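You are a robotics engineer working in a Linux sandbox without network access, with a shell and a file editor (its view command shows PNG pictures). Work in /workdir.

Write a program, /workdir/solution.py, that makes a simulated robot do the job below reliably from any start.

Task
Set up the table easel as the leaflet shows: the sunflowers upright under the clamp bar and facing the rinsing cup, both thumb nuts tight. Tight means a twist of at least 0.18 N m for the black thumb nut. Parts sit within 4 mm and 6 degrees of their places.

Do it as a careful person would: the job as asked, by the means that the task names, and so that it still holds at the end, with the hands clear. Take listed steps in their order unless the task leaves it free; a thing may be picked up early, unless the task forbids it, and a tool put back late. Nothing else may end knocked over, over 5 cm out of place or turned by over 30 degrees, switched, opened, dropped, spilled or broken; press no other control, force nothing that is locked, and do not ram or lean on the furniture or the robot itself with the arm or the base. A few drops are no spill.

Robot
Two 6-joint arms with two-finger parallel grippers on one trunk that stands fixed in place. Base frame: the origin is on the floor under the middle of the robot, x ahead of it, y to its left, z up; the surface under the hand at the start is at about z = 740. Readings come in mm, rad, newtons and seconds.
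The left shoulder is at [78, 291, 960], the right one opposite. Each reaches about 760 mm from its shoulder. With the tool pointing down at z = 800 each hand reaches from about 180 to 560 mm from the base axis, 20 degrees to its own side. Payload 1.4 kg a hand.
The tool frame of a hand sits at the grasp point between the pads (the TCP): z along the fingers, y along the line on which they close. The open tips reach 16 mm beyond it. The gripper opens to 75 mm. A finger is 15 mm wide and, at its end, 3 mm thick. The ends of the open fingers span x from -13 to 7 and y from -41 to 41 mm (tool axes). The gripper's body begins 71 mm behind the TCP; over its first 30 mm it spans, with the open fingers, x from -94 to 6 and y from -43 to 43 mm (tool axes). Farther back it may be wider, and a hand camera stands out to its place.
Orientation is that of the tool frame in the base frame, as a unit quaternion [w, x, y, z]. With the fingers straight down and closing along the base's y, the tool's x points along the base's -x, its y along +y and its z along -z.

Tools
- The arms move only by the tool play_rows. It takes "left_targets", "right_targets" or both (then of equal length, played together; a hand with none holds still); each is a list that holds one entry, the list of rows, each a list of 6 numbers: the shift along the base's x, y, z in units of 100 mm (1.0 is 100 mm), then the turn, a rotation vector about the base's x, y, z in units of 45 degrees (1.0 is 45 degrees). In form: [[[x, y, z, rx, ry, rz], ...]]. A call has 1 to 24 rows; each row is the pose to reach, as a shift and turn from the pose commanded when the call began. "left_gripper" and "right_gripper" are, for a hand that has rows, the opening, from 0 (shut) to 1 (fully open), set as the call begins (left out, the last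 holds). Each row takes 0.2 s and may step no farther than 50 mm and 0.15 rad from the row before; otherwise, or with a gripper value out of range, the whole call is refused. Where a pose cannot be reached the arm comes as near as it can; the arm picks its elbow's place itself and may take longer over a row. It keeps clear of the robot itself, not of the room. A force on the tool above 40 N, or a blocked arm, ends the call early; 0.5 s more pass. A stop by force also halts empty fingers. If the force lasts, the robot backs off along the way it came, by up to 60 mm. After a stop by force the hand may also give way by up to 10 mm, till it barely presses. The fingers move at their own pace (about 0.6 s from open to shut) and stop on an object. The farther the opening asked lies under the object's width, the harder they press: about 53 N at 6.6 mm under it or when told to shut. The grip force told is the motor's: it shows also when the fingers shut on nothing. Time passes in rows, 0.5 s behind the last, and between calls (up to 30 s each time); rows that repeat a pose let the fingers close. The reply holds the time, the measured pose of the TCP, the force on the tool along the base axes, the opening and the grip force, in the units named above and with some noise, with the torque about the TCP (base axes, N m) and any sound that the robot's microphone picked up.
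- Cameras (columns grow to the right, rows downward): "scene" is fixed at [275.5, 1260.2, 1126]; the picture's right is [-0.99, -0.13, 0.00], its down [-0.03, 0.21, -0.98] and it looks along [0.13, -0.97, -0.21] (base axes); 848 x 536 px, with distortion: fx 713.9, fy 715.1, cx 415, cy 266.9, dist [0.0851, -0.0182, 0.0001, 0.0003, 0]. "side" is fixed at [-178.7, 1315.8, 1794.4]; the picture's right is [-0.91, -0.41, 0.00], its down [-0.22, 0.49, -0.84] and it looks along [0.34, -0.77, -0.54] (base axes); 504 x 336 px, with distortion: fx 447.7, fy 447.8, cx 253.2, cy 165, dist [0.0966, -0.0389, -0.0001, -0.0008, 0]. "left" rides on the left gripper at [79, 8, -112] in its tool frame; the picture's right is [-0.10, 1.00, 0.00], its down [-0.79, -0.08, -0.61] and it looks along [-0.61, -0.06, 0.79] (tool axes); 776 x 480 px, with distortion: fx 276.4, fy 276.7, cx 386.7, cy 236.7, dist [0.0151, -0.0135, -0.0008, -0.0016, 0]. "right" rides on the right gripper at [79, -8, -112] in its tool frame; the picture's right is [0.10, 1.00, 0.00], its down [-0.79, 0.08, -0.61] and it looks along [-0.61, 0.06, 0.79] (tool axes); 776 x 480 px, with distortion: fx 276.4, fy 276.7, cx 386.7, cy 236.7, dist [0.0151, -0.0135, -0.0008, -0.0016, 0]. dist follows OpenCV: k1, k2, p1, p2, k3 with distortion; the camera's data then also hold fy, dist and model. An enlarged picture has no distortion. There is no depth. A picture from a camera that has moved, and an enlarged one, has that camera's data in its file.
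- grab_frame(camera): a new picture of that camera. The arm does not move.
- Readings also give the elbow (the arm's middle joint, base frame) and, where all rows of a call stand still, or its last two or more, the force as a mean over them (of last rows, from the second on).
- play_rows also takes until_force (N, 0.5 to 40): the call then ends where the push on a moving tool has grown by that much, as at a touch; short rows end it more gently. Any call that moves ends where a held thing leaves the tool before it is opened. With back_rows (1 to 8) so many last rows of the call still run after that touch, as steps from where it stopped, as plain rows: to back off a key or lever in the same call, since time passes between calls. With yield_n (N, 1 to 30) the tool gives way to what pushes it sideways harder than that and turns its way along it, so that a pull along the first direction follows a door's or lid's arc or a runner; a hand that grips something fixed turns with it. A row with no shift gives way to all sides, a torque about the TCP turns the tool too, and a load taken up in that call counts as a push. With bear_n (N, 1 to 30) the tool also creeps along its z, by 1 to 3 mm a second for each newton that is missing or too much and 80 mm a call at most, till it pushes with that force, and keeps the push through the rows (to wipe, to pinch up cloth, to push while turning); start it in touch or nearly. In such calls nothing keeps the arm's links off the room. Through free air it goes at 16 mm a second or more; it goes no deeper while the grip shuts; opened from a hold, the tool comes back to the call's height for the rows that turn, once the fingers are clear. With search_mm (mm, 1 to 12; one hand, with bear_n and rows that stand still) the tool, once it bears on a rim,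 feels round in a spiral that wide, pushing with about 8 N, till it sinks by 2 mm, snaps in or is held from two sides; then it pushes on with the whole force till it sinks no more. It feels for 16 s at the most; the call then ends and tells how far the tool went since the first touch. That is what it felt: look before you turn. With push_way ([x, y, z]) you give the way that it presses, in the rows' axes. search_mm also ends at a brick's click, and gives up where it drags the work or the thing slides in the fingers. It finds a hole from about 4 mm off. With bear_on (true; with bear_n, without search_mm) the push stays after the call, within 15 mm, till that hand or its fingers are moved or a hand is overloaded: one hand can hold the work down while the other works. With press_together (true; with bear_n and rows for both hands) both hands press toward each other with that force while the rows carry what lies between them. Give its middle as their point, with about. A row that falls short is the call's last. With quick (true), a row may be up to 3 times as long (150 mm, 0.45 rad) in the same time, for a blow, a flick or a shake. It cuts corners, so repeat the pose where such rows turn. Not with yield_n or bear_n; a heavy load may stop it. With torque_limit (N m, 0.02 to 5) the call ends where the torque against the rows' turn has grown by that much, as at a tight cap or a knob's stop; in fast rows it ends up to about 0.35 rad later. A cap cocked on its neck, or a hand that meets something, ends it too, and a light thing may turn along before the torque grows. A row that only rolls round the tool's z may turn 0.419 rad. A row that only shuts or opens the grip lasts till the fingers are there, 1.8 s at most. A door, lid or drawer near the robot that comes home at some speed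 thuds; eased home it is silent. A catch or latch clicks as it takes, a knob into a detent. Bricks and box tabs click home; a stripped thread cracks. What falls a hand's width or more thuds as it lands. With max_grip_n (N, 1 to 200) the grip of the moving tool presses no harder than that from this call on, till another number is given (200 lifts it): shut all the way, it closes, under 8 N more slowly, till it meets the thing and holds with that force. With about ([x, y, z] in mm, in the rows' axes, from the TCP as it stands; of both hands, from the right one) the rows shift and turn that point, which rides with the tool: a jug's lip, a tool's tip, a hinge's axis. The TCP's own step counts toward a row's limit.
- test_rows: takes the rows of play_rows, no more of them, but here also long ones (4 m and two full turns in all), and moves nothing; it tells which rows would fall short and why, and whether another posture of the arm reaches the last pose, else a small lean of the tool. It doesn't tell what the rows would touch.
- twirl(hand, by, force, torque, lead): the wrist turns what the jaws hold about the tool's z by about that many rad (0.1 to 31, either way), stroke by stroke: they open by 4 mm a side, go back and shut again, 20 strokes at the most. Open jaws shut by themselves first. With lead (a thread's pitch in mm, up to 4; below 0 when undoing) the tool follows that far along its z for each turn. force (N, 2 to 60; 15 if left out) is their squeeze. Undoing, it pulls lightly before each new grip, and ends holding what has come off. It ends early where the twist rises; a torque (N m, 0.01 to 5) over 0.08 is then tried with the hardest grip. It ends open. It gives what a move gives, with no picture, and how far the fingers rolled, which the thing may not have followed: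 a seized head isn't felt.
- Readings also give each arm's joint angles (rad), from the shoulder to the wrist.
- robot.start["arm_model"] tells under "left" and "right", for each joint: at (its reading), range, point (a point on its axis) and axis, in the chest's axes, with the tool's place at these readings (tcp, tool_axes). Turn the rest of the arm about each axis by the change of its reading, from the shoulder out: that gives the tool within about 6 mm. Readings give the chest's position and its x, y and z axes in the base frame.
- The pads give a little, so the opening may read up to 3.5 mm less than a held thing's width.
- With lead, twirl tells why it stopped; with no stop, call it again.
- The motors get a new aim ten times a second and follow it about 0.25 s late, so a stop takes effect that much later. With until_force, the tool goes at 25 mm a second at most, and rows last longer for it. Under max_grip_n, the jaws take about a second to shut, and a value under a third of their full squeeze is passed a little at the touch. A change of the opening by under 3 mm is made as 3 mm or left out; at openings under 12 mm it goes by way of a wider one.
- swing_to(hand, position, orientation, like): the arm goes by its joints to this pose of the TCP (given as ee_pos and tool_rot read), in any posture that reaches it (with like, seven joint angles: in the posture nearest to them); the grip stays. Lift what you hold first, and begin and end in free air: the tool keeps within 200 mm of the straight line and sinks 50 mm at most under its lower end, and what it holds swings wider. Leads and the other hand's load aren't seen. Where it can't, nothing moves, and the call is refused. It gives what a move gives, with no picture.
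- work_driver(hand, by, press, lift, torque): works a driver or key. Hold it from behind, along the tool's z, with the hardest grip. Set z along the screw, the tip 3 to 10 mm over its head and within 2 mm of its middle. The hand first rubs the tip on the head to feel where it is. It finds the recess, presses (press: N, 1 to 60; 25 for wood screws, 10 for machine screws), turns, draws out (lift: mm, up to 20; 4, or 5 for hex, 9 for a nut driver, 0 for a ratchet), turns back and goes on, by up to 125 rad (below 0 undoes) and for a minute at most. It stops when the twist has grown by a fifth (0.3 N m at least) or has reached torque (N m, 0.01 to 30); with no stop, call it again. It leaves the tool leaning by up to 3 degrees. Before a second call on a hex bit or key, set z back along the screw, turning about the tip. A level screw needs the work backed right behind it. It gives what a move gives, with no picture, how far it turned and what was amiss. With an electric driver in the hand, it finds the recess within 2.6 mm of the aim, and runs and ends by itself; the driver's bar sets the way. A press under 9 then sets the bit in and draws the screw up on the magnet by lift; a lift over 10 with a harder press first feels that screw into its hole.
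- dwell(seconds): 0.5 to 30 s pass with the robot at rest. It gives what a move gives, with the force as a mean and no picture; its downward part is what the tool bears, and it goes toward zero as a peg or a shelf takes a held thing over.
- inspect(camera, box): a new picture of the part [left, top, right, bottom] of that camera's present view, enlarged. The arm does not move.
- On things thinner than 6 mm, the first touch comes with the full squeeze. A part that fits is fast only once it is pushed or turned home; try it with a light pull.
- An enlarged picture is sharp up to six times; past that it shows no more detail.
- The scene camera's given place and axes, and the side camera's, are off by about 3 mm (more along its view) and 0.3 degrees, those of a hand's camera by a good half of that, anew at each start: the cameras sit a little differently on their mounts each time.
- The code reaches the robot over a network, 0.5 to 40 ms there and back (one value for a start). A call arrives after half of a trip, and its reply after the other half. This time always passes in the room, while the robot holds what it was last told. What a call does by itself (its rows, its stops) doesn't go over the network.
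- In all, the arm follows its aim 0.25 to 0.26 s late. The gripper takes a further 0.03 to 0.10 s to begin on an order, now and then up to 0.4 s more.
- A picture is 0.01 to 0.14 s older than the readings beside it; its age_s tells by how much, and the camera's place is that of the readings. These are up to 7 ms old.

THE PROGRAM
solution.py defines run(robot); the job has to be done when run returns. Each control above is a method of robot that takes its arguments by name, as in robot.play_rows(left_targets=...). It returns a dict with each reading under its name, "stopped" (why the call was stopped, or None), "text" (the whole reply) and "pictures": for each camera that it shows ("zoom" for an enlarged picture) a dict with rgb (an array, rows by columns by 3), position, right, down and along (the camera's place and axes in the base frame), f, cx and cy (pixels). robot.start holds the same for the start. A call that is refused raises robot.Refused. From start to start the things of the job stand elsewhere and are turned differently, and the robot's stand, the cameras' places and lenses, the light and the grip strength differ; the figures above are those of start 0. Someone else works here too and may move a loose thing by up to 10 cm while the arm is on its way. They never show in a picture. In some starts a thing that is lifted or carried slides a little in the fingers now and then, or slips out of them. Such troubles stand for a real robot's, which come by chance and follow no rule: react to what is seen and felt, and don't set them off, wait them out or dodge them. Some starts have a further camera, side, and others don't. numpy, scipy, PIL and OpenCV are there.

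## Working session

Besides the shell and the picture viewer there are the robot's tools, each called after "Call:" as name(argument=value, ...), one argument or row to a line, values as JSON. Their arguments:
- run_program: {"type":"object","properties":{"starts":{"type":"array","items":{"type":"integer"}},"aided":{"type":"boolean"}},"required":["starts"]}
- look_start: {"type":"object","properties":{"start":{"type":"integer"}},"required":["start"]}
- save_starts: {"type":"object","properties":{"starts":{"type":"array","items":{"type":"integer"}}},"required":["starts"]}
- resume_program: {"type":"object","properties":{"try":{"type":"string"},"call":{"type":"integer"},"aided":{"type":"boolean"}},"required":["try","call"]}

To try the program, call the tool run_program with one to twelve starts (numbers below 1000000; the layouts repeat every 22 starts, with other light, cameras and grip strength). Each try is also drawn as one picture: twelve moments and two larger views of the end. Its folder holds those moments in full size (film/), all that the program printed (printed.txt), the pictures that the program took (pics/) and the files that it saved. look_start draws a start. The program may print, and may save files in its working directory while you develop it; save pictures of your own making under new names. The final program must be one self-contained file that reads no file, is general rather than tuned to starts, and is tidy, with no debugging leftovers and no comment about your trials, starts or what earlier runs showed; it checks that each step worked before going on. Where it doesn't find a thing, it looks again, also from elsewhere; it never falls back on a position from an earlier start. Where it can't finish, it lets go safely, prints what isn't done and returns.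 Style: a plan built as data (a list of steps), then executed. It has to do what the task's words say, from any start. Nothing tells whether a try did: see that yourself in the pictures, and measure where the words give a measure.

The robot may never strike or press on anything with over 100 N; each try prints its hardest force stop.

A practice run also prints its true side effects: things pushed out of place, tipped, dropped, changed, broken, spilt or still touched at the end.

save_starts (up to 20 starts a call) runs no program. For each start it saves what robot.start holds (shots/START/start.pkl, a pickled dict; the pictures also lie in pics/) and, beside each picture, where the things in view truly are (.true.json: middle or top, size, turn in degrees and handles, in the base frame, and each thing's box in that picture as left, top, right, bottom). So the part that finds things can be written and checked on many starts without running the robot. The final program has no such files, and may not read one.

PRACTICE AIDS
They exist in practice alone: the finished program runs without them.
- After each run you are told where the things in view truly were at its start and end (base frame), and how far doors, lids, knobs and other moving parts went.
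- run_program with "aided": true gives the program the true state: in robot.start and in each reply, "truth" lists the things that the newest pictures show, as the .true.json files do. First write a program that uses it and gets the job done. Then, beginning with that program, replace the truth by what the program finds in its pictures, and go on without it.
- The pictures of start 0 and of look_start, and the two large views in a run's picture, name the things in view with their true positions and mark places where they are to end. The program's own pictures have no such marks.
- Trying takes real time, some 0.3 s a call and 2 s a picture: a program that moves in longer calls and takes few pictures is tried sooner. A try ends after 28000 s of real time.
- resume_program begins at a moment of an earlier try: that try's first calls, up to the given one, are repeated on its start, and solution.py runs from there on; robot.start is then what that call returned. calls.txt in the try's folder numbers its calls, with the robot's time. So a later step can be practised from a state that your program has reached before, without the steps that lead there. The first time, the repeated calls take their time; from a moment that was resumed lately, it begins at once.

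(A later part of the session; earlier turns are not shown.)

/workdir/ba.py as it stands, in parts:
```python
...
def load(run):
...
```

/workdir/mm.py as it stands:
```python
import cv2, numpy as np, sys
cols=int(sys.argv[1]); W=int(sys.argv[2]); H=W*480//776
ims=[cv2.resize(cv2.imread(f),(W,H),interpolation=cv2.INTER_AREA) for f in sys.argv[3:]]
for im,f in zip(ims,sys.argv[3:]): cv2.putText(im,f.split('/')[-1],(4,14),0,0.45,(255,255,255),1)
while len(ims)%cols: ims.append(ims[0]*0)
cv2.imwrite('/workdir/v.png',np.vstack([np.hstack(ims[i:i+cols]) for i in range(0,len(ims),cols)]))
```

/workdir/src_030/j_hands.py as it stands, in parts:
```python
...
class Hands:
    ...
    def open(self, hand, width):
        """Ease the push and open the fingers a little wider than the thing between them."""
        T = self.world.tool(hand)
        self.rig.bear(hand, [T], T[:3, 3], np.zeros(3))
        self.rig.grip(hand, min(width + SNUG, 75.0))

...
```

```bash
cd /workdir; ls runs/030_start111/pics | awk -F_ '$1>=425 && $1<=476' | grep png | tr '\n' ' '; sed -n 424,445p runs/030_start111/calls.txt | cut -c1-150; grep -n "scanned" runs/030_start111/log.txt | head -3 | cut -c1-400; cat src/i_sight.py
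```

```text
426_zoom.png 431_zoom.png 432_zoom.png 438_zoom.png 439_zoom.png 440_zoom.png 441_zoom.png 444_zoom.png 445_zoom.png 446_zoom.png 447_zoom.png 457_zoom.png 458_zoom.png 459_zoom.png 462_zoom.png 463_zoom.png 465_zoom.png 466_left.png 467_right.png 468_scene.png 469_side.png 470_zoom.png 471_zoom.png 472_zoom.png 474_left.png 475_right.png 476_scene.png 424 535.2 s inspect
425 537.6 s play_rows
426 540.3 s play_rows
427 540.3 s inspect
428 540.4 s inspect
429 541.8 s play_rows
430 541.8 s inspect
431 542.4 s grab_frame
432 542.4 s grab_frame
433 542.4 s grab_frame
434 542.5 s grab_frame
435 543.7 s inspect
436 543.8 s inspect
437 543.9 s inspect
438 545.4 s play_rows
439 545.4 s grab_frame
440 545.4 s grab_frame
441 545.5 s grab_frame
442 545.5 s grab_frame
443 546.9 s inspect
444 552.1 s play_rows
445 552.1 s inspect
50:   scanned: foot[452,-100,760]177 leaflet[816,-28,872]-91 canvas[541,-332,811]-93 block[540,-332,749]-93 ledge[691,-366,753]-62 post1[412,193,747]-87 post2[412,87,747]-73 clamp[424,-355,749]-119 head[527,377,747]120 cup[601,197,765]-0 nut1[318,273,747]-1 nut2[642,-4,746]0
55:   scanned: foot[451,-100,760]177 leaflet[815,-27,872]-91 canvas[540,-333,811]-93 block[540,-333,749]-93 ledge[691,-366,753]-62 post1[411,193,747]-87 post2[411,87,747]-73 clamp[423,-355,749]-119 head[527,377,747]120 cup[601,197,765]-0 nut1[318,273,747]-1 nut2[641,-4,746]0
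103:   scanned: foot[460,-103,760]-166 leaflet[816,-26,872]-91 canvas[541,-331,811]-93 block[540,-331,749]-93 ledge[691,-365,753]-62 post1[433,174,747]-84 post2[412,88,747]-73 clamp[423,-354,749]-119 head[528,378,747]120 cup[601,198,765]-0 nut1[318,274,747]-2 nut2[642,-3,746]1
# ---------------------------------------------------------------- keeping an eye on the parts

Verdict = namedtuple("Verdict", "best found clear")


def tally(fits):
    """The numbers of edges that were found and that were expected."""
    return sum(fit.found * fit.expected for fit in fits), sum(fit.expected for fit in fits)


def verdict(parts, results):
    """How well pictures back some parts: the best share of edges found, their number, and whether that is clear."""
    pictures = [[result[part.name] for part in parts if part.name in result] for result in results]
    fits = [fit for some in pictures for fit in some]
    if not fits:
        return Verdict(1.0, 0.0, True)
    found, expected = tally(fits)
    hit, whole = sum(fit.support for fit in fits) + np.diag(doubt(1.0, 1.0) ** -2)
    weakest = np.linalg.eigvals(np.linalg.solve(whole, hit)).real.min()
    best = max(np.divide(*tally(some)) for some in pictures if some)
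    return Verdict(best, found, found > 0.78 * expected and weakest > 0.3)


def around(point, radius):
    return np.asarray(point) + radius * np.vstack([np.eye(3), -np.eye(3)])


def aimed(eyes, target):
    """Camera poses [eye, roll] that show the target above the fingers."""
    along = unit(target - eyes)
    right = unit(np.cross(along, EZ) + 1e-6)
    C = np.tile(np.eye(4), (len(eyes), 1, 1))
    C[:, :3] = np.stack([right, np.cross(along, right), along, eyes], -1)
    rolls = [pose(R=rot(EZ * roll) @ rot(EY * pan) @ rot(-EX * dip))
             for roll in np.arange(12) * math.pi / 6 for pan, dip in ((0, 0.25), (0, 0.5), (0.5, 0.25), (-0.5, 0.25))]
    return C[:, None] @ np.array(rolls)


class Eyes:
    """Checks and refines parts whose place is roughly known, in enlarged pictures."""

    def __init__(self, rig):
        self.rig, self.world = rig, rig.world
        self.fixed = [camera for camera in ("scene", "side") if camera in self.world.lens]
        self.views = []

    def preview(self, camera, points, parts, q=None):
        """The box to enlarge around the points, and the edges of the parts that it should show."""
        world, lens = self.world, self.world.lens[camera]
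        C = world.camera(camera) if q is None else world.tool(camera, q) @ world.mount[camera]
        box = lens.box(apply(inv(C), points))
        if box is None:
            return None, []
        view, screens = lens.enlarged(box), world.screens(camera, q)
        return box, [Edges(view, C, part.shape, world.place(part), besides(screens, part)) for part in parts]

    def watch(self, parts, cameras, points=None):
        """Look at the parts and refine their poses; returns those that should have shown and did not."""
        world, before, fits = self.world, self.world.remember(), []
        self.views = []
        if points is None:
            points = np.vstack([around(apply(world.place(p), p.shape.middle), p.shape.radius + 25) for p in parts])
        for camera in cameras:
            box, edges = self.preview(camera, points, [p for part in parts for p in world.assembly(part)])
            if any(len(e) >= 14 for e in edges):
                self.views.append((self.rig.picture(camera, box), camera))
                fits.append(world.see(*self.views[-1]))
                for name, fit in fits[-1].items():
                    part = world.parts[name]
                    part.misses = part.misses + 1 if fit.found < 0.3 and part not in parts else 0
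        verdicts = self.reconsider(parts, [verdict(world.assembly(part), fits) for part in parts], before)
        return [part for part, v in zip(parts, verdicts) if v.best < SEEN or not part.sure]

    def reconsider(self, parts, verdicts, before):
        """Go through the last pictures again, both ways, with more leeway for the parts that are in doubt."""
        world = self.world
        for size, way in ((4.0, 1), (4.0, -1), (10.0, 1), (10.0, -1)):
            doubtful = [(part, v) for part, v in zip(parts, verdicts) if not v.clear]
            if not doubtful:
                break
            kept = world.remember()
            world.recall(before)
            for part, _ in doubtful:
                self.widen(part, size)
            order = np.argsort(-sum(np.array(self.backing(part)) for part, _ in doubtful))
            fits = [world.see(*self.views[k]) for k in order[::way]]
            second = [verdict(world.assembly(part), fits) for part in parts]
            margin = sum(2.0 + 0.05 * v.found for _, v in doubtful)
            if sum(v.found for v in second) > sum(v.found for v in verdicts) + margin:
                verdicts = second
            else:
                world.recall(kept)
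        return verdicts

    def widen(self, part, size):
        """Allow that a part has moved by about `size` in the ways that are open to it."""
        world = self.world
        if isinstance(part.parent, str):
            world.loosen(part, doubt((size, 0.3, size), (0.5, 1.5 * size, 0.5)), world.tool(part.parent) @ pose(PAD))
            world.mistrust(part.parent, 4.0 * WOBBLE)
        elif part.parent:
            world.loosen(part, doubt((size if part.kind == "canvas" else 0.3, 0.3, size), (1.0, 1.0, 0.3)))
            self.widen(part.parent, size / 2)
        else:
            world.sway(size / 8 * (part.kind == "foot"))
            middle = pose(apply(world.place(part), part.shape.middle))
            world.loosen(part, doubt((size, size, 0), (0, 0, size / 2)), middle)

    def backing(self, part):
        """For each of the last pictures: how many of the part's edges it shows, if it shows most of them."""
        parts = self.world.assembly(part)
        pictures = [[self.world.fit(view, camera, p)[1] for p in parts] for view, camera in self.views]
        return [tally([fit for fit in fits if fit and fit.found > 0.7])[0] for fits in pictures]

    def accept(self, part):
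        """Refine a part from the last pictures, the clearest first, if they back its pose."""
        backing = self.backing(part)
        if max(backing, default=0.0) < 5:
            return False
        for k in np.argsort(backing)[::-1]:
            self.world.see(*self.views[k], [part])
        return True

    def information(self, camera, points, held, bases, q=None):
        """What a picture would tell of the held part's pose against the bases', about the middle of the points."""
        doubts, edges = [], self.preview(camera, points, [held] + bases, q)[1]
        for group in (slice(0, 1), slice(1, None)):
            H = np.diag(doubt(10.0, 10.0) ** -2)
            for part, e in list(zip([held] + bases, edges))[group]:
                lever = apply(self.world.place(part), part.shape.middle) - points.mean(0)
                G = np.hstack([e.gradient[:, :3], e.gradient[:, 3:] + np.cross(lever, e.gradient[:, :3])])
                H = H + G.T @ (G * (e.share / e.noise ** 2)[:, None])
            doubts.append(np.linalg.inv(H))
        return np.linalg.inv(sum(doubts) + np.diag(doubt(0.1, 0.05) ** 2))

    def viewpoints(self, hand, target, distances, heights, keep_clear=()):
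        """Postures, the easiest for each place, in which a hand's camera faces a target."""
        world = self.world
        eyes = np.array([target + d * np.array([math.cos(a) * math.cos(e), math.sin(a) * math.cos(e), math.sin(e)])
                         for d in distances for e in np.array(heights) * DEG for a in np.arange(18) * math.pi / 9])
        q = world.joints(hand, aimed(eyes, target) @ inv(world.mount[hand]))
        scores = np.minimum(slack(q), 0.25) - 0.02 * np.linalg.norm((q - world.q[hand]) * JOINT_COST, axis=-1)
        q = q[np.arange(len(q))[:, None], np.argsort(-scores, axis=1)[:, :3]].reshape(-1, 6)
        space = Space(world, hand, world.opening[hand])
        covers = [space.other] + [world.balls(OTHER[hand], posture) for posture in keep_clear]
        space.other = tuple(np.concatenate(column) for column in zip(*covers))
        good = slack(q) > 0.08
        if good.any():
            good[good] = space.clearance(q[good]) > 28
        good = good.reshape(-1, 3)
        return q.reshape(-1, 3, 6)[good.any(1), good.argmax(1)[good.any(1)]]

    def best_viewpoints(self, hand, points, held, bases, keep_clear):
        """Postures for the free hand from which it sees best how the held part stands to the bases."""
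        q = self.viewpoints(hand, points.mean(0), (230, 330), (0, 20, 45), keep_clear)
        known = sum(self.information(camera, points, held, bases) for camera in self.fixed + [OTHER[hand]]) / 2
        weights = np.array([1.0, 1.0, 0.3, 600.0, 600.0, 0.0 if held.kind in ("nut", "cup") else 3000.0])
        q = q[::1 + len(q) // 40]
        errors = [np.diag(np.linalg.inv(known + self.information(hand, points, held, bases, posture))) @ weights
                  for posture in q]
        return q[np.argsort(errors)[:3]]
```

```bash
cd /workdir; ls runs/030_start111/pics | wc -l; ls runs/030_start111/pics | grep png | tail -70 | tr '\n' ' '; echo; grep -nE "grab_frame|inspect" runs/030_start111/calls.txt | awk '{print NR": "$0}' | grep -E ":(42[0-9]|43[0-9]|44[0-3]) "
```

```text
532
488_zoom.png 489_zoom.png 490_left.png 491_right.png 492_scene.png 493_side.png 494_zoom.png 495_zoom.png 496_zoom.png 497_left.png 498_right.png 499_scene.png 500_side.png 501_zoom.png 502_zoom.png 503_zoom.png 506_left.png 507_right.png 508_scene.png 509_side.png 510_zoom.png 512_zoom.png 513_zoom.png 514_left.png 515_right.png 516_scene.png 517_side.png 518_zoom.png 520_zoom.png 521_zoom.png 522_left.png 523_right.png 524_scene.png 525_side.png 526_zoom.png 528_zoom.png 529_zoom.png 530_left.png 531_right.png 532_scene.png 533_side.png 534_zoom.png 536_zoom.png 537_zoom.png 538_left.png 539_right.png 540_scene.png 541_side.png 542_zoom.png 543_zoom.png 544_zoom.png 545_left.png 546_right.png 547_scene.png 548_side.png 549_zoom.png 550_zoom.png 551_zoom.png 554_left.png 555_right.png 556_scene.png 557_side.png 558_zoom.png 560_zoom.png 561_zoom.png 562_left.png 563_right.png 564_scene.png 565_side.png 566_zoom.png 
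168: 422:422 535.0 s inspect
169: 423:423 535.1 s inspect
170: 424:424 535.2 s inspect
171: 427:427 540.3 s inspect
172: 428:428 540.4 s inspect
173: 430:430 541.8 s inspect
174: 431:431 542.4 s grab_frame
175: 432:432 542.4 s grab_frame
176: 433:433 542.4 s grab_frame
177: 434:434 542.5 s grab_frame
178: 435:435 543.7 s inspect
179: 436:436 543.8 s inspect
180: 437:437 543.9 s inspect
181: 439:439 545.4 s grab_frame
182: 440:440 545.4 s grab_frame
183: 441:441 545.5 s grab_frame
184: 442:442 545.5 s grab_frame
185: 443:443 546.9 s inspect
```

View /workdir/runs/030_start111/film.png

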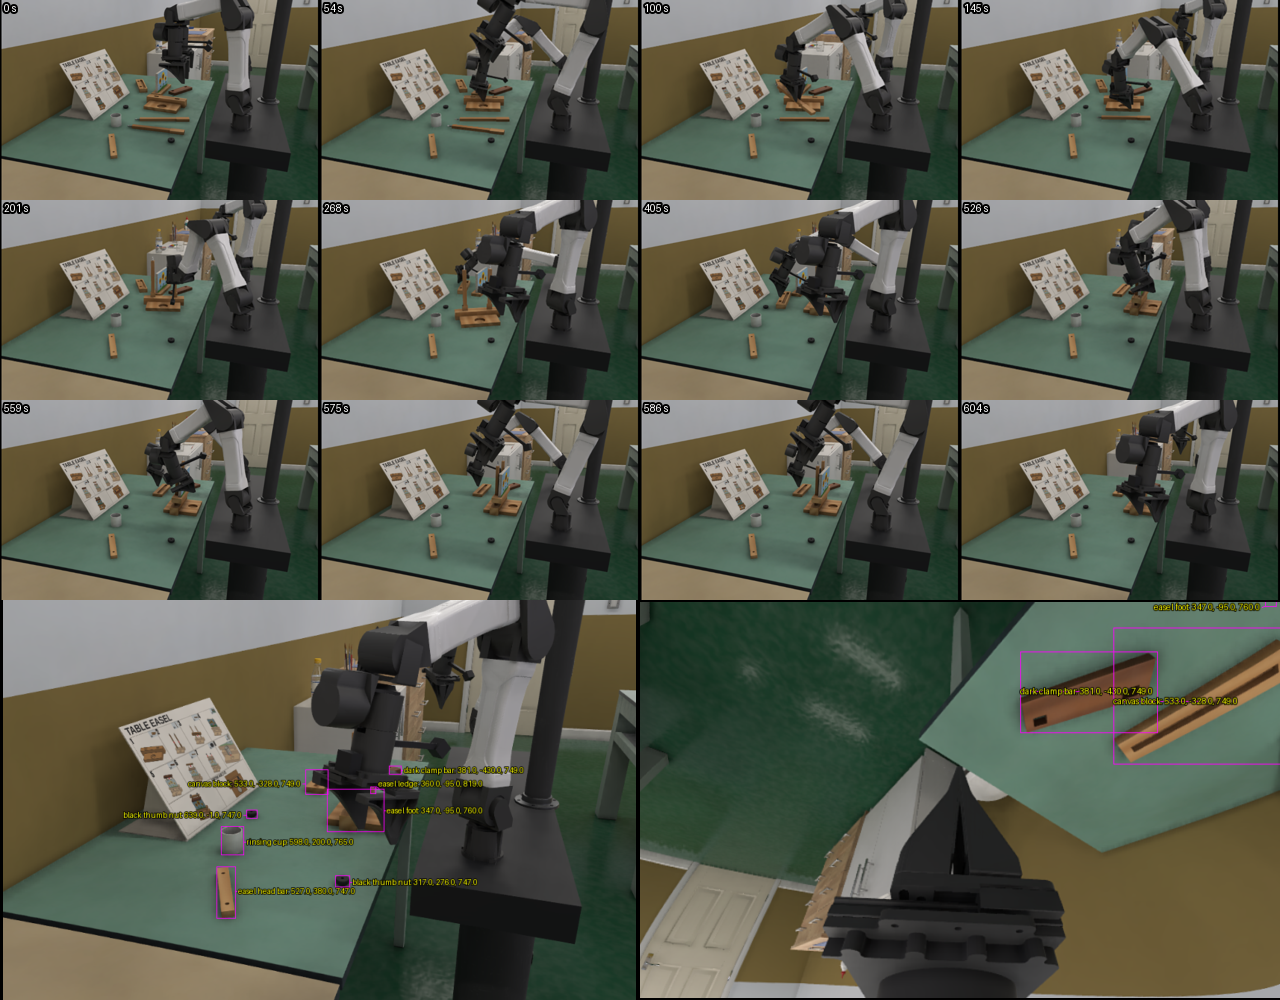

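```bash
cd /workdir; cat src/d_world.py; cat mk.py; cat exp/light.py
```

```text
# ---------------------------------------------------------------- what is known of the scene

SEEN = 0.62
PIVOT = np.array([400.0, 0.0, 850.0])
PLAY = np.array([0.12, 0.05, 0.02, 0.03, 0.10, 0.06]) * DEG
WOBBLE = np.array([0.07, 0.07, 0.07, 0.16, 0.13, 0.09]) * DEG
# An arm's errors: joint offsets, their slopes, passing errors, base shift and tilt, camera shift and tilt.
OFFSET, SLOPE, PASSING, BASE, MOUNT = (slice(6 * k, 6 * k + 6) for k in range(5))
ARM_DOUBT = np.r_[np.array([1.2, 0.8, 0.8, 2.0, 2.0, 2.0]) * DEG, np.array([0.2, 0.3, 0.2, 0.3, 0.45, 0.15]) * DEG,
                  WOBBLE, 6.0, 6.0, 5.0, 0.4 * DEG, 0.7 * DEG, 1e-5, 1.5, 1.5, 2.2, np.full(3, 0.2 * DEG)]
CAMERA_DOUBT = np.r_[3.0, 3.0, 5.0, np.full(3, 0.3 * DEG)]
PARTS = dict(foot="foot", leaflet="leaflet", canvas="canvas", block="block", ledge="ledge", post1="post", post2="post",
             clamp="clamp", head="head", cup="cup", nut1="nut", nut2="nut")


def doubt(shift, turn):
    """Standard deviations of a pose: millimetres along and degrees about three axes."""
    return np.r_[np.ones(3) * shift, np.ones(3) * turn * DEG]


def carry(T, point=(0, 0, 0)):
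    """Maps a small shift and turn in a frame's own axes, about a point of it, to one about PIVOT in base axes."""
    R = T[:3, :3]
    return np.block([[R, skew(apply(T, point) - PIVOT) @ R], [np.zeros((3, 3)), R]])


def nudge(T, x, point=(0, 0, 0)):
    R, point = rot(x[3:]), np.asarray(point, float)
    return T @ pose(x[:3] + point - R @ point, R)


def besides(screens, part):
    return [body for owner, bodies in screens.items() if owner is not part for body in bodies]


class Part:
    """A thing and its pose (`local`) in its parent's frame: the room (None), a hand or the foot."""

    def __init__(self, name, kind, first):
        self.name, self.kind, self.shape = name, kind, SHAPES[kind]
        self.at = slice(first, first + 6)
        self.parent = self.local = self.rest = self.last = None
        self.sure = self.fitted = self.dropped = False
        self.misses = 0

    @property
    def known(self):
        return self.local is not None


class World:
    """A Kalman filter over the arms' errors, the cameras' errors and the poses of the parts."""

    def __init__(self, start):
        self.arm = {"left": 0, "right": 30}
        self.fixed = {"scene": slice(60, 66), "side": slice(66, 72)}
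        self.parts = {name: Part(name, kind, 72 + 6 * k) for k, (name, kind) in enumerate(PARTS.items())}
        self.x = np.zeros(72 + 6 * len(PARTS))
        self.P = np.diag(np.r_[ARM_DOUBT, ARM_DOUBT, CAMERA_DOUBT, CAMERA_DOUBT, np.ones(6 * len(PARTS))] ** 2)
        self.lens = {name: View(picture) for name, picture in start["pictures"].items()}
        self.q, self.play, self.mount, self.opening = {}, {}, {}, {}
        self.flex = {hand: np.zeros(6) for hand in SIDE}
        for hand in SIDE:
            self.errors(hand)[OFFSET][1], self.errors(hand)[BASE][4] = 0.6 * DEG, -0.8 * DEG
            self.q[hand], self.play[hand] = joints_of(hand, start["arm_model"][hand]["at"]), np.zeros(6)
            self.mount[hand] = inv(forward(hand, self.q[hand])) @ self.lens[hand].given
            self.opening[hand] = start[hand + "_width"]

    def errors(self, hand):
        return self.x[self.arm[hand]:self.arm[hand] + 30]

    def present(self):
        return [part for part in self.parts.values() if part.known]

    def held(self, hand):
        return next((part for part in self.parts.values() if part.parent == hand), None)

    def assembly(self, part):
        """A part and the rigid parts that are fitted to it."""
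        return [part] + [p for p in self.present() if p.parent is part and p.fitted and p.kind != "canvas"]

    def carrier(self, part):
        """The hand that carries a part, by itself or by what it sits on; None if it stands on the table."""
        return self.carrier(part.parent) if isinstance(part.parent, Part) else part.parent

    # The arms

    @staticmethod
    def bends(q):
        bend = q - (0.0, 0.4, 1.5, 1.0, 0.0, 0.0)
        bend[..., 3] = np.tanh(3 * (math.pi - q[..., 1:4].sum(-1)) - 1.0)
        return bend

    def twist(self, hand, q):
        e = self.errors(hand)
        return e[OFFSET] + e[SLOPE] * self.bends(q) + e[PASSING] + self.play[hand] + self.flex[hand]

    def base(self, hand):
        return nudge(np.eye(4), self.errors(hand)[BASE], arm_base(hand))

    def tool(self, hand, q=None):
        """The tool's true pose at these joint readings."""
        q = self.q[hand] if q is None else q
        return self.base(hand) @ forward(hand, q + self.twist(hand, q))

    def joints(self, hand, T):
        """The joint readings at which the tool truly has this pose."""
        q = inverse(hand, inv(self.base(hand)) @ T)
        return q - self.twist(hand, q - self.twist(hand, q))

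    def balls(self, hand, q=None, palm=True):
        """Centres and radii of balls that cover an arm."""
        q = self.q[hand] if q is None else q
        points, axes, T = chain(hand, q + self.twist(hand, q))
        centres, radii = arm_balls(points, axes)
        if palm:
            centres, radii = np.vstack([centres, apply(T, PALM_BALLS[:, :3])]), np.r_[radii, PALM_BALLS[:, 3]]
        return apply(self.base(hand), centres), radii

    def moved(self, hand, q):
        step = q - self.q[hand]
        self.q[hand] = q
        self.play[hand] = np.clip(self.play[hand] - step, -PLAY, PLAY)
        kept = np.exp(-np.maximum(np.abs(step) - 0.0012, 0) / 0.06 - max(np.linalg.norm(step) - 0.003, 0) / 0.3)
        i = np.arange(6) + self.arm[hand] + PASSING.start
        self.x[i] *= kept
        self.P[i] *= kept[:, None]
        self.P[:, i] *= kept
        self.P[i, i] += WOBBLE ** 2 * (1 - kept ** 2)

    def flexed(self, hand, flex):
        """The links bend under a push by this much more than the joints read."""
        self.mistrust(hand, np.minimum(0.4 * np.abs(flex - self.flex[hand]), WOBBLE))
        self.flex[hand] = flex

    def mistrust(self, hand, sigma):
        """An arm's joints may be off by this much more."""
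        i = np.arange(6) + self.arm[hand] + PASSING.start
        self.P[i, i] += np.square(sigma)

    # Frames: a hand's name, a part, or None for the room

    def place(self, frame):
        if frame is None:
            return np.eye(4)
        return self.tool(frame) if isinstance(frame, str) else self.place(frame.parent) @ frame.local

    def sensitivity(self, frame):
        if isinstance(frame, Part):
            J = self.sensitivity(frame.parent)
            J[:, frame.at] = carry(self.place(frame), frame.shape.middle)
            return J
        J = np.zeros((6, len(self.x)))
        if frame is not None:
            q, base = self.q[frame], self.base(frame)
            points, axes, _ = chain(frame, q + self.twist(frame, q))
            axes = axes @ base[:3, :3].T
            joints = np.vstack([np.cross(axes, PIVOT - apply(base, points)).T, axes.T])
            J[:, self.arm[frame]:self.arm[frame] + 24] = np.hstack(
                [joints, joints * self.bends(q), joints, carry(base, arm_base(frame))])
        return J

    def camera(self, name):
        if name in SIDE:
            return nudge(self.tool(name) @ self.mount[name], self.errors(name)[MOUNT])
        return nudge(self.lens[name].given, self.x[self.fixed[name]])

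    def camera_sensitivity(self, name):
        J = self.sensitivity(name if name in SIDE else None)
        at = slice(self.arm[name] + MOUNT.start, self.arm[name] + MOUNT.stop) if name in SIDE else self.fixed[name]
        J[:, at] = carry(self.camera(name))
        return J

    # Changing what is known

    def remember(self):
        return self.x.copy(), self.P.copy(), [part.local for part in self.parts.values()]

    def recall(self, memory):
        self.x, self.P = memory[0].copy(), memory[1].copy()
        for part, local in zip(self.parts.values(), memory[2]):
            part.local = local

    def put(self, part, parent, local, sigma):
        part.parent, part.local, part.sure, part.misses = parent, local, True, 0
        self.P[part.at] = self.P[:, part.at] = 0.0
        self.loosen(part, sigma)

    def loosen(self, part, sigma, axes=None):
        """The part may have moved by sigma along and about the given axes (its own, if none are given)."""
        A = np.eye(6) if axes is None else np.linalg.solve(carry(self.place(part), part.shape.middle), carry(axes))
        self.P[part.at, part.at] += A @ np.diag(np.square(sigma)) @ A.T

    def sway(self, degrees):
        """Each post may have leaned by so much in its mortise, taking along all that is on it."""
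        A = np.zeros((len(self.x), 2, 2))
        for part in self.present():
            if part.parent is self.parts["foot"] and part.kind != "cup":
                x, _, z = apply(part.local, part.shape.middle) - (BEAM_TOP - MORTISE / 2) * EZ
                bar = part.kind not in ("post", "nut")
                for k, side in enumerate(np.array([-0.5, 0.5]) / POST_X):
                    share = 0.5 + side * x
                    moves = np.array([[-z * share * EY, share * EX - bar * side * z * EZ],
                                      [z * share * EX, (not bar) * share * EY]])
                    A[part.at, k] = (moves @ part.local[:3, :3]).reshape(2, 6).T
        A = A.reshape(-1, 4) * degrees * DEG
        self.P += A @ A.T

    def attach(self, part, parent):
        T = self.place(part)
        A = np.eye(len(self.x))
        change = self.sensitivity(part.parent) - self.sensitivity(parent)
        A[part.at] += np.linalg.solve(carry(T, part.shape.middle), change)
        self.P = A @ self.P @ A.T
        part.parent, part.local = parent, inv(self.place(parent)) @ T

    def relabel(self, part, turn):
        """Give a symmetric part another of its equivalent frames."""
        A = np.kron(np.eye(2), turn[:3, :3].T)
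        part.local = part.local @ turn
        self.P[part.at] = A @ self.P[part.at]
        self.P[:, part.at] = self.P[:, part.at] @ A.T

    def learn(self, J, information, pull):
        PJ = self.P @ J.T
        gain = PJ @ np.linalg.inv(np.eye(len(J)) + information @ J @ PJ)
        dx = gain @ pull
        self.P -= gain @ information @ PJ.T
        self.P = (self.P + self.P.T) / 2
        self.x[:72] += dx[:72]
        for part in self.present():
            part.local = nudge(part.local, dx[part.at], part.shape.middle)

    def assume(self, part, frame, local, axes, sigma):
        """Take in that a part has this pose in a frame, to within sigma along and about the given axes."""
        J = np.linalg.solve(carry(axes), self.sensitivity(part) - self.sensitivity(frame))
        D = inv(axes) @ self.place(frame) @ local @ inv(self.place(part)) @ axes
        self.learn(J, np.diag(sigma ** -2.0), np.r_[D[:3, 3], rotvec(D[:3, :3])] / sigma ** 2)

    # Pictures

    def arm_bodies(self, hand, q=None, margin=6.0, opening=None):
        q = self.q[hand] if q is None else q
        T, half = self.tool(hand, q), (self.opening[hand] if opening is None else opening) / 2
        bodies = [(FINGERS[s], T @ pose((0, s * half, 0)), margin / 3) for s in (-1, 1)]
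        bodies += [(solid, T, margin) for solid in PALM]
        return bodies + [(BALL, pose(c), r) for c, r in zip(*self.balls(hand, q, palm=False))]

    def screens(self, camera, q=None):
        """Everything that may stand in a camera's way, by owner; for a hand's camera, with that arm in posture q."""
        bodies = {part: [(solid, T, -0.6) for T in [self.place(part)] for solid in part.shape.solids]
                  for part in self.present() if part.sure}
        for hand in SIDE:
            arm = self.arm_bodies(hand, q if hand == camera else None)
            bodies[hand] = arm[:4] + arm[6:] if hand == camera else arm
        return {**bodies, None: [(CHEST, np.eye(4), 5.0)]}

    def fit(self, view, camera, part, screens=None, spread=None):
        T = self.place(part)
        J = np.linalg.solve(carry(pose(apply(T, part.shape.middle))),
                            self.sensitivity(part) - self.camera_sensitivity(camera))
        spread = J @ self.P @ J.T if spread is None else spread
        bodies = besides(screens or self.screens(camera), part)
        return J, align(view, self.camera(camera), part.shape, T, spread, bodies)

    def take_in(self, part, J, fit):
        floor = np.diag((doubt(1.0, 0.3) if part.kind == "leaflet" else doubt(0.08, 0.04)) ** 2)
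        trust = 0.3 if part.kind in ("leaflet", "canvas") else 1.0
        soften = np.linalg.inv(np.eye(6) + fit.information @ floor) * trust
        self.learn(J, soften @ fit.information, soften @ fit.pull)

    def see(self, view, camera, parts=None):
        """Refine the parts from a picture; returns the fit of each that should show in it."""
        result, screens = {}, self.screens(camera)
        for part in parts or sorted(self.present(), key=lambda p: (p.shape.wood_below < 0, -p.shape.radius)):
            J, fit = self.fit(view, camera, part, screens) if part.sure else (None, None)
            if fit is None:
                continue
            result[part.name] = fit
            if fit.found > SEEN:
                self.take_in(part, J, fit)
                if np.abs(fit.error[:3]).max() > 1.0:
                    screens = self.screens(camera)
        return result
import sys, os, io, contextlib
from mock import *
from solution import *
def job_at(n, k, d='/tmp/mk%d'):
    m=Mock(n%22); job,_=S.restore(m, (d%n)+f'/step{k:02d}.pkl'); S.RIG[0],S.HANDS[0],S.JOB[0]=job.rig,job.hands,job
    os.chdir('/tmp'); return job
quiet=lambda: contextlib.redirect_stdout(io.StringIO())
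KEEP[0] = False
CALLS = []
_spy_getattr = Spy.__getattr__
def _spy_logged(s, k):
    f = _spy_getattr(s, k)
    if not callable(f) or k == 'Refused': return f
    def call(**kw):
        r = f(**kw)
        d = RIG[0].drives if RIG[0] else {}
        CALLS.append((s.n, k, kw, {a: b for a, b in r.items() if a != 'pictures'}, {h: (v.aim.copy(), v.lead.copy()) for h, v in d.items()}))
        return r
    return call
Spy.__getattr__ = _spy_logged
def _trailed(s, r, hand, poses, *a, **k):
    trail = (inverse(hand, poses[-1]) - s.world.q[hand]) / DEG
    if np.abs(trail).max() > 4: print('   TRAIL', s.robot.n, hand, trail.round(1), 'lead', (s.drives[hand].lead[:, 0] / DEG).round(1), 'q', (s.world.q[hand] / DEG).round())
traced(Rig, 'play', _trailed, False)
_run_plain = run
def run(robot):
    try: _run_plain(robot)
    finally: pickle.dump(CALLS, open('calls.pkl', 'wb'))
```

```bash
cd /workdir; cat src/c_view.py; cat exp/log.py | head -80; python3 - <<'E'
import json,glob
f=sorted(glob.glob('shots/1/pics/*true.json')+glob.glob('shots/1/*true.json'))
print(f)
d=json.load(open(f[0]))
for t in (d if isinstance(d,list) else d['things']): print({k:v for k,v in t.items() if k!='box'})
E
```

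```text
# ---------------------------------------------------------------- pictures

Fit = namedtuple("Fit", "error information pull found expected support")


class View:
    """One picture with its lens; points are given in the camera's axes."""

    def __init__(self, picture):
        axes = np.column_stack([picture["right"], picture["down"], picture["along"]])
        u, _, vt = np.linalg.svd(axes)
        self.given = pose(picture["position"], u @ vt)
        self.f = np.array([picture["f"], picture.get("fy", picture["f"])], float)
        self.centre = np.array([picture["cx"], picture["cy"]], float)
        self.dist = np.asarray(picture.get("dist", np.zeros(5)), float)
        self.rgb = np.ascontiguousarray(picture["rgb"], np.uint8)
        self.size = np.array(self.rgb.shape[1::-1])
        self.smooth = cv2.GaussianBlur(self.rgb.astype(np.float32), (0, 0), 0.8)

    def project(self, P):
        z = np.maximum(P[..., 2], 1.0)
        x, y = np.clip(P[..., 0] / z, -2.2, 2.2), np.clip(P[..., 1] / z, -2.2, 2.2)
        k1, k2, p1, p2, k3 = self.dist
        r2 = np.minimum(x * x + y * y, 3.6)
        k = 1 + r2 * (k1 + r2 * (k2 + r2 * k3))
        u = x * k + 2 * p1 * x * y + p2 * (r2 + 2 * x * x)
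        v = y * k + 2 * p2 * x * y + p1 * (r2 + 2 * y * y)
        return np.stack([u, v], -1) * self.f + self.centre

    def shows(self, P, border=4):
        uv = self.project(P)
        return (P[..., 2] > 15) & (uv > border).all(-1) & (uv < self.size - 1 - border).all(-1)

    def box(self, P):
        """The part of the picture that takes in the points, or None if they lie outside it."""
        if not self.shows(P, -20).any():
            return None
        uv = np.clip(self.project(P[P[:, 2] > 15]), 0, self.size)
        lo, hi = uv.min(0), uv.max(0)
        size = self.size * np.clip(((hi - lo) / self.size).max(), 1 / 6, 1.0)
        corner = np.clip((lo + hi - size) / 2, 0, self.size - size)
        return [int(v) for v in np.r_[corner, corner + size]]

    def enlarged(self, box):
        """The lens of an enlarged picture of this box, without its pixels."""
        view, zoom = copy.copy(self), self.size[0] / (box[2] - box[0])
        view.f, view.centre = self.f * zoom, (self.centre - box[:2]) * zoom
        return view

    def colours(self, uv):
        uv = uv.astype(np.float32)
        return cv2.remap(self.smooth, uv[..., 0], uv[..., 1], cv2.INTER_LINEAR, borderMode=cv2.BORDER_REPLICATE)


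def redness(rgb):
    return np.log((rgb[..., 0] + 6.0) / (rgb[..., 1] + 6.0))


def hidden(eye, P, bodies):
    """Which points lie behind any of the bodies, each given as (solid, pose, margin)."""
    out = np.zeros(len(P), bool)
    if not len(P):
        return out
    sight = unit(P - eye)
    for solid, T, grow in bodies:
        c = apply(T, solid.middle) - eye
        near = (c @ c - (sight @ c) ** 2 < (solid.radius + abs(grow)) ** 2) & ~out
        if near.any():
            back = inv(T)
            out[near] = solid.hides(apply(back, eye), apply(back, P[near]), grow)
    return out


class Edges:
    """The edge points of a part that a picture should show."""

    def __init__(self, view, camera, shape, T, bodies):
        eye = camera[:3, 3]
        rows, f1, f2 = shape.edges(apply(inv(T), eye))
        W = apply(T, rows[:, :3])
        W[np.abs(W[:, 2] - TABLE) < 0.45, 2] += 0.3
        P = apply(inv(camera), W)
        turn = camera[:3, :3].T @ T[:3, :3]
        uv = view.project(P)
        along = view.project(P + 0.5 * rows[:, 3:6] @ turn.T) - uv
        length = np.linalg.norm(along, axis=1) + 1e-9
        scale = view.f[0] / np.maximum(P[:, 2], 1.0)
        grazing = (rows[:, 12] == OUTER) & (np.minimum(f1, f2) > 0) & (np.minimum(f1, f2) < 0.08)
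        keep = view.shows(P) & (length > 0.12 * scale) & ~grazing
        keep[keep] = ~hidden(eye, W[keep], bodies + [(solid, T, -0.6) for solid in shape.solids])
        cells = np.column_stack([rows[:, 13], uv // 4])[keep]
        index = np.flatnonzero(keep)[np.sort(np.unique(cells, axis=0, return_index=True)[1])]
        rows, f1, f2, P = rows[index], f1[index], f2[index], P[index]
        self.view, self.wooden, self.edge = view, rows[:, 2] < shape.wood_below, rows[:, 13].astype(int)
        self.uv, self.along, self.scale = uv[index], along[index] / length[index, None], scale[index]
        self.normal = np.column_stack([self.along[:, 1], -self.along[:, 0]])
        outward = view.project(P + 0.3 * (rows[:, 6:9] + rows[:, 9:12]) @ turn.T) - self.uv
        self.normal *= np.where((outward * self.normal).sum(1) < 0, -1.0, 1.0)[:, None]
        self.outline = (rows[:, 12] == OUTER) & (np.minimum(f1, f2) < 0)
        self.inner = rows[:, 12] == RIM
        n = self.normal * view.f / P[:, 2:]
        g = np.column_stack([n, -(n * P[:, :2]).sum(1) / P[:, 2]]) @ camera[:3, :3].T
        self.gradient = np.hstack([g, np.cross(W[index] - apply(T, shape.middle), g)])
        self.noise = np.hypot(0.35, 0.17 * self.scale)
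        count = np.bincount(self.edge)[self.edge] if len(index) else np.zeros(0)
        self.share = 1.0 / (1.0 + count / 4.0)

    def __len__(self):
        return len(self.uv)

    def nearest(self, reach):
        """For each point and each whole offset across its edge: the offset and worth of the nearest real edge."""
        steps = np.arange(-reach - 4, reach + 5)
        uv = self.uv[:, None] + steps[:, None] * self.normal[:, None]
        rgb = sum(self.view.colours(uv + k * self.along[:, None]) for k in (-2, 0, 2)) / 3
        change = rgb[:, 4:-2] - rgb[:, 2:-4]
        tone = change.mean(-1)
        size = np.sqrt(tone ** 2 + 6.0 * ((change - tone[..., None]) ** 2).mean(-1))
        a, b, c = size[:, :-2], size[:, 1:-1], size[:, 2:]
        strength = b / (rgb[:, 4:-4].mean(-1) + 25.0)
        worth = (b >= a) & (b > c) & (strength > 0.028) & (b > 0.35 * maximum_filter1d(b, 9, axis=1))
        worth = worth * strength / (strength + 0.05)
        if self.wooden.any():
            red = redness(rgb)
            inside, outside = red[:, 1:-7], red[:, 7:-1]
            wooden = np.where(self.outline[:, None], inside, np.minimum(inside, outside))
            wooden = np.where(self.inner[:, None], np.maximum(inside, outside), wooden)
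            worth[self.wooden] *= np.clip((wooden[self.wooden] + 0.02) / 0.12, 0.0, 1.0)
        worth[worth < 0.15] = 0.0
        place = steps[4:-4] + np.clip(0.5 * (a - c) / np.minimum(a - 2 * b + c, -1e-9), -0.5, 0.5)
        index = np.arange(2 * reach + 1)
        below = np.maximum.accumulate(np.where(worth > 0, index, -1000), axis=1)
        above = np.minimum.accumulate(np.where(worth > 0, index, 1000)[:, ::-1], axis=1)[:, ::-1]
        pick = np.clip(np.where(index - below <= above - index, below, above), 0, 2 * reach)
        return np.take_along_axis(place, pick, 1), np.take_along_axis(worth, pick, 1)


def align(view, camera, shape, T, spread, bodies):
    """Fit a part's edges to a picture, from a pose T whose error (about its middle) has covariance `spread`.

    Returns the pose's error, the information that the picture holds on it, the share and the number of the
    expected edges that were found, and what the found ones and all of them would tell of the pose.
    """
    middle = apply(T, shape.middle)
    stiff = np.linalg.inv(spread + np.diag([1e-4] * 3 + [1e-8] * 3))
    x, around, rng = np.zeros(6), spread, np.random.default_rng(0)
    for stage in range(5):
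        edges = Edges(view, camera, shape, shifted(turned(T, x[3:], middle), x[:3]), bodies)
        if len(edges) < 10:
            return None
        G, each = edges.gradient, np.arange(len(edges))
        doubt = np.percentile(np.sqrt(np.maximum(((G @ around) * G).sum(1), 0)), 85)
        reach = int(np.clip(3 * doubt + 3 * edges.noise.max(), 4, 90))
        place, worth = edges.nearest(reach)
        moves = np.zeros((1, 6))
        if doubt > 1.0:
            draws = rng.standard_normal((int(np.clip(14 * doubt, 16, 160)), 6))
            moves = np.vstack([moves, 1.2 * draws @ np.linalg.cholesky(around + 1e-10 * np.eye(6)).T])
        pairs = (G[:, :, None] * G[:, None, :]).reshape(-1, 36)
        for width in (0.5, 0.35, 0.2, 0.1, 0.05, 0.0, 0.0, 0.0) if doubt > 1.0 else (0.0,) * 4:
            at = moves @ G.T
            column = np.clip(np.rint(at).astype(int) + reach, 0, 2 * reach)
            found, soft = place[each, column], np.maximum(edges.noise, 0.4 * width * doubt)
            agree = worth[each, column] / (1 + ((found - at) / (2.5 * soft)) ** 2) ** 2
            weight = agree * edges.share / soft ** 2
            H, b = (weight @ pairs).reshape(-1, 6, 6), (weight * found) @ G
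            moves = np.linalg.solve(H + stiff, (b - stiff @ x)[..., None])[..., 0]
        total = x + moves
        best = np.argmax(agree @ np.sqrt(edges.share) * 1.5 - 0.5 * ((total @ stiff) * total).sum(1))
        pull = b[best] + H[best] @ x
        x, moved = total[best], np.abs(moves[best] @ G.T).max()
        around = spread * (0.15 if moved > 12 and stage < 2 else 0.0) + np.linalg.inv(H[best] + stiff)
        if moved < 0.7:
            break
    hit = (worth[each, column[best]] > 0) & (np.abs(found[best] - at[best]) < 3.0 * edges.noise)
    weights = np.sqrt(edges.share)
    support = (np.array([hit, np.ones(len(hit))]) * edges.share / edges.noise ** 2 @ pairs).reshape(2, 6, 6)
    return Fit(x, H[best], pull, float(hit @ weights / weights.sum()), float(weights.sum()), support)
import functools
_T0 = time.time()
def _desc(a):
    if isinstance(a, Part): return a.name
    if isinstance(a, Hold): return f"<{a.hand} pad {apply(a.tool, PAD).round()} z {a.tool[:3, 2].round(1)} tilt {a.tilt / DEG:.0f} s {a.score:.1f}>"
    if isinstance(a, Haul): return f'<{a.hand} from {apply(a.tools[0], FINGERTIPS[0]).round()} to {apply(a.tools[-1], FINGERTIPS[0]).round()} z {a.tools[0][:3, 2].round(1)} end {_desc(a.end)}>'
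    if isinstance(a, np.ndarray): return f'({a[:3, 3].round()} {yaw_of(a) / DEG:.0f})' if a.shape == (4, 4) else f'arr{a.shape}'
    if isinstance(a, (list, tuple)): return '[' + ' '.join(map(_desc, a)) + ']'
    return f'{a:.2f}' if isinstance(a, float) else str(a)
RIG = [None]
def stamp():
    r = RIG[0]; return f"[{r.robot.n} {r.reply['time']:.0f}s {time.time() - _T0:.0f}r]"
def traced(cls, name, after=None, before=True):
    f = getattr(cls, name)
    @functools.wraps(f)
    def g(self, *a, **k):
        if before: print(stamp(), name, ' '.join(map(_desc, a)), flush=True)
        r = f(self, *a, **k)
        if after: after(self, r, *a, **k)
        return r
    setattr(cls, name, g)
HANDS = [None]
def state(hand):
    H = HANDS[0]; p = H.world.held(hand); r = H.rig.reply
    if not p or p.name not in SEATS: return ''
    try: h = H.height(p)
    except TypeError: return ''
    D = inv(H.seat(p, h)) @ H.world.place(p)
    return f"h {h:.1f} d {D[:2, 3]} r {rotvec(D[:3, :3]) / DEG} F {np.array(r[hand + '_contact_force'])} M {np.array(r[hand + '_ft_torque'])}"
def inhand(hand):
    H = HANDS[0]; p = H.world.held(hand); D = pose(-PAD) @ p.local @ H.grips[hand].tool @ pose(PAD)
    return f"inhand {D[:3, 3]} {rotvec(D[:3, :3]) / DEG} foot {H.world.place(H.foot)[:2, 3]} {yaw_of(H.world.place(H.foot)) / DEG:.1f}"
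for _n in ('lose', 'trace', 'lift_out', 'grasp', 'put_down', 'haul', 'move_foot', 'bring', 'align', 'sink', 'release', 'park', 'station'): traced(Hands, _n)
traced(Hands, 'shut', lambda s, r, p, h, *a: print('   shut', s.world.opening[h.hand], s.rig.reply[h.hand + '_grasp_force']), False)
traced(Hands, 'review', lambda s, r, h, *a, **k: print('  ', inhand(h), state(h)[:45]), False)
traced(Hands, 'inspect', lambda s, r, p, c: print('   SEATED', p.name, np.array(s.misfit(p, 0.0)), rel(s.world, p, s.foot)), False)
traced(Rig, "bear", lambda s, r, h, poses, point, force, **k: s.world.held(h) and print(f"     bear {len(poses)} {-force[2]:.0f}N", state(h)), False)
traced(Rig, 'settle', lambda s, r, h, *a: print(f'     settle {r:.2f}', state(h)), False)
_reconsider = Eyes.reconsider
def _reconsider_logged(self, parts, verdicts, before):
    if all(v.clear for v in verdicts): return verdicts
    n = RIG[0].robot.n; keep, KEEP[0] = KEEP[0], False; w = self.world; was = {p: w.place(p) for p in parts}
    if keep: pickle.dump(dict(world=world_dump(w), before=before, parts=[p.name for p in parts], views=[({**{a: b for a, b in v.__dict__.items() if a not in ('rgb', 'smooth')}, 'png': cv2.imencode('.png', v.rgb)[1]}, c) for v, c in self.views]), open(f'case{n:04d}.pkl', 'wb'))
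    r = _reconsider(self, parts, verdicts, before); KEEP[0] = keep
    print('     DOUBT', n, '; '.join(f"{p.name} {a.best:.2f}/{a.found:.0f} -> {b.best:.2f}/{b.found:.0f} {b.clear} moved {np.abs(apply(w.place(p), p.shape.corners) - apply(was[p], p.shape.corners)).max():.1f}" for p, a, b in zip(parts, verdicts, r) if not a.clear))
    if keep and r is not verdicts:
        for k, (v, c) in enumerate(self.views): cv2.imwrite(f'o{n:04d}_{k}.jpg', overlay(w, v, c), [cv2.IMWRITE_JPEG_QUALITY, 85])
    return r
Eyes.reconsider = _reconsider_logged
def world_dump(w):
    return dict(world={a: b for a, b in w.__dict__.items() if a not in ('parts', 'lens')},
                lens={c: {a: b for a, b in v.__dict__.items() if a not in ('rgb', 'smooth')} for c, v in w.lens.items()},
                parts={c: {**{a: b for a, b in p.__dict__.items() if a not in ('shape', 'parent')}, 'parent': ('P', p.parent.name) if isinstance(p.parent, Part) else p.parent} for c, p in w.parts.items()})
KEEP = [True]
def _saw(w, r, view, camera, parts=None):
    n = RIG[0].robot.n
    print(f'     see {n} {camera}', ' '.join(f'{k}:{f.found:.2f}' for k, f in r.items()))
    if KEEP[0]: cv2.imwrite(f'o{n:04d}.jpg', overlay(w, view, camera), [cv2.IMWRITE_JPEG_QUALITY, 85])
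traced(World, 'see', _saw, False)
traced(Rig, 'grip', lambda s, r, h, o, *a, **k: print(f"     grip {o:.0f} -> {s.world.opening[h]} {s.reply[h + '_grasp_force']}N t {s.reply['time']}"), False)
traced(Finder, 'scan', lambda s, r, *a: print('   scanned:', ' '.join(f"{p.name}{apply(s.world.place(p), p.shape.middle).round().astype(int).tolist()}{yaw_of(s.world.place(p)) / DEG:.0f}".replace(' ', '') if p.sure else p.name + ':?' for p in s.world.parts.values())), False)
traced(Job, 'recover')
traced(Wrench, 'start'); traced(Wrench, 'tighten'); traced(Wrench, 'approach')
def _turned(s, r, hand, seat, tool, start, end, press, **k):
    D = inv(seat) @ s.world.tool(hand) @ inv(tool); rep = s.rig.reply; lever = s.world.tool(hand)[:3, 3] - seat[:3, 3]
    tw = rep[hand + '_ft_torque'][2] + np.cross(lever / 1000, rep[hand + '_contact_force'])[2]
    print(f"     TURN {end / DEG:.0f} got {-yaw_of(D) / DEG:.1f} d {D[:3, 3]} tilt {math.acos(min(D[2, 2], 1)) / DEG:.1f} F {np.array(rep[hand + '_contact_force'])} M {np.array(rep[hand + '_ft_torque'])} tw {tw:.2f} w {rep[hand + '_width']} {'SOUND ' + rep['text'][-80:] if 'sound' in rep['text'].lower() else ''}")
traced(Wrench, 'turn', _turned, False)
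traced(Wrench, 'take', lambda s, r, p, hold, h, f: print(stamp(), f"TAKE h {h:.2f} seen {s.hands.height(p):.1f} w {s.world.opening[hold.hand]} foot {s.world.place(s.hands.foot)[:2, 3]} {yaw_of(s.world.place(s.hands.foot)) / DEG:.1f} q {(s.world.q[hold.hand] / DEG).round()}"), False)
def _sited(s, r, here, names, patience=12):
    if patience == 12:
        site = r[1][1][-1] if r[1] else here
        print(stamp(), f'SITE {_desc(here)} -> {_desc(site)} score {r[0]:.1f} evals {len(s.ratings)}', ' '.join(f'{n}:{s.ratings.get((site.tobytes(), n), 0):.1f}' for n in names))
traced(Siting, 'best', _sited, False)
def succeeds(text, action, *arguments, tries=1):
    for _ in range(tries):
        try:
            action(*arguments); return True
        except Setback as trouble:
            print(f"{text}: {trouble}")
['shots/1/pics/000_left.true.json', 'shots/1/pics/000_right.true.json', 'shots/1/pics/000_scene.true.json', 'shots/1/pics/000_side.true.json']
{'name': 'easel foot', 'centre': [450.0, -96.0, 760.0], 'size': [220.0, 170.0, 40.0], 'yaw': 176.0, 'tilt': 0, 'foot_top_z': [740.0, 780.0]}
{'name': 'easel upright', 'centre': [411.0, 91.0, 747.0], 'size': [26.0, 14.0, 259.0], 'yaw': -73.0, 'tilt': 90, 'foot_top_z': [740.0, 754.0]}
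{'name': 'easel upright', 'centre': [411.0, 197.0, 747.0], 'size': [26.0, 14.0, 259.0], 'yaw': -87.0, 'tilt': 90, 'foot_top_z': [740.0, 754.0]}
{'name': 'easel ledge', 'centre': [688.0, -363.0, 753.0], 'size': [216.0, 50.0, 26.0], 'yaw': -62.0, 'tilt': 0, 'foot_top_z': [740.0, 766.0]}
{'name': 'sunflower canvas', 'centre': [538.0, -328.0, 811.0], 'size': [180.0, 15.0, 130.0], 'yaw': -93.0, 'tilt': 0, 'foot_top_z': [746.0, 876.0]}
{'name': 'dark clamp bar', 'centre': [421.0, -351.0, 749.0], 'size': [164.0, 52.0, 18.0], 'yaw': -119.0, 'tilt': 0, 'foot_top_z': [740.0, 758.0]}
{'name': 'easel head bar', 'centre': [527.0, 380.0, 747.0], 'size': [170.0, 24.0, 14.0], 'yaw': -60.0, 'tilt': 0, 'foot_top_z': [740.0, 754.0]}
{'name': 'rinsing cup', 'centre': [598.0, 200.0, 765.0], 'size': [48.0, 48.0, 50.0], 'yaw': 103.0, 'tilt': 0, 'foot_top_z': [740.0, 790.0]}
{'name': 'black thumb nut', 'centre': [317.0, 276.0, 747.0], 'size': [28.0, 28.0, 14.0], 'yaw': 73.0, 'tilt': 0, 'foot_top_z': [740.0, 754.0]}
{'name': 'black thumb nut', 'centre': [639.0, -1.0, 747.0], 'size': [28.0, 28.0, 14.0], 'yaw': -106.0, 'tilt': 0, 'foot_top_z': [740.0, 754.0]}
{'name': 'canvas block', 'centre': [538.0, -328.0, 749.0], 'size': [210.0, 60.0, 18.0], 'yaw': -93.0, 'tilt': 0, 'foot_top_z': [740.0, 758.0]}
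```

```bash
cd /workdir; P=runs/030_start111/pics; python3 mm.py 2 776 $P/562_left.png $P/563_right.png $P/566_zoom.png $P/560_zoom.png $P/467_right.png $P/475_right.png
```

```text
(no output)
```

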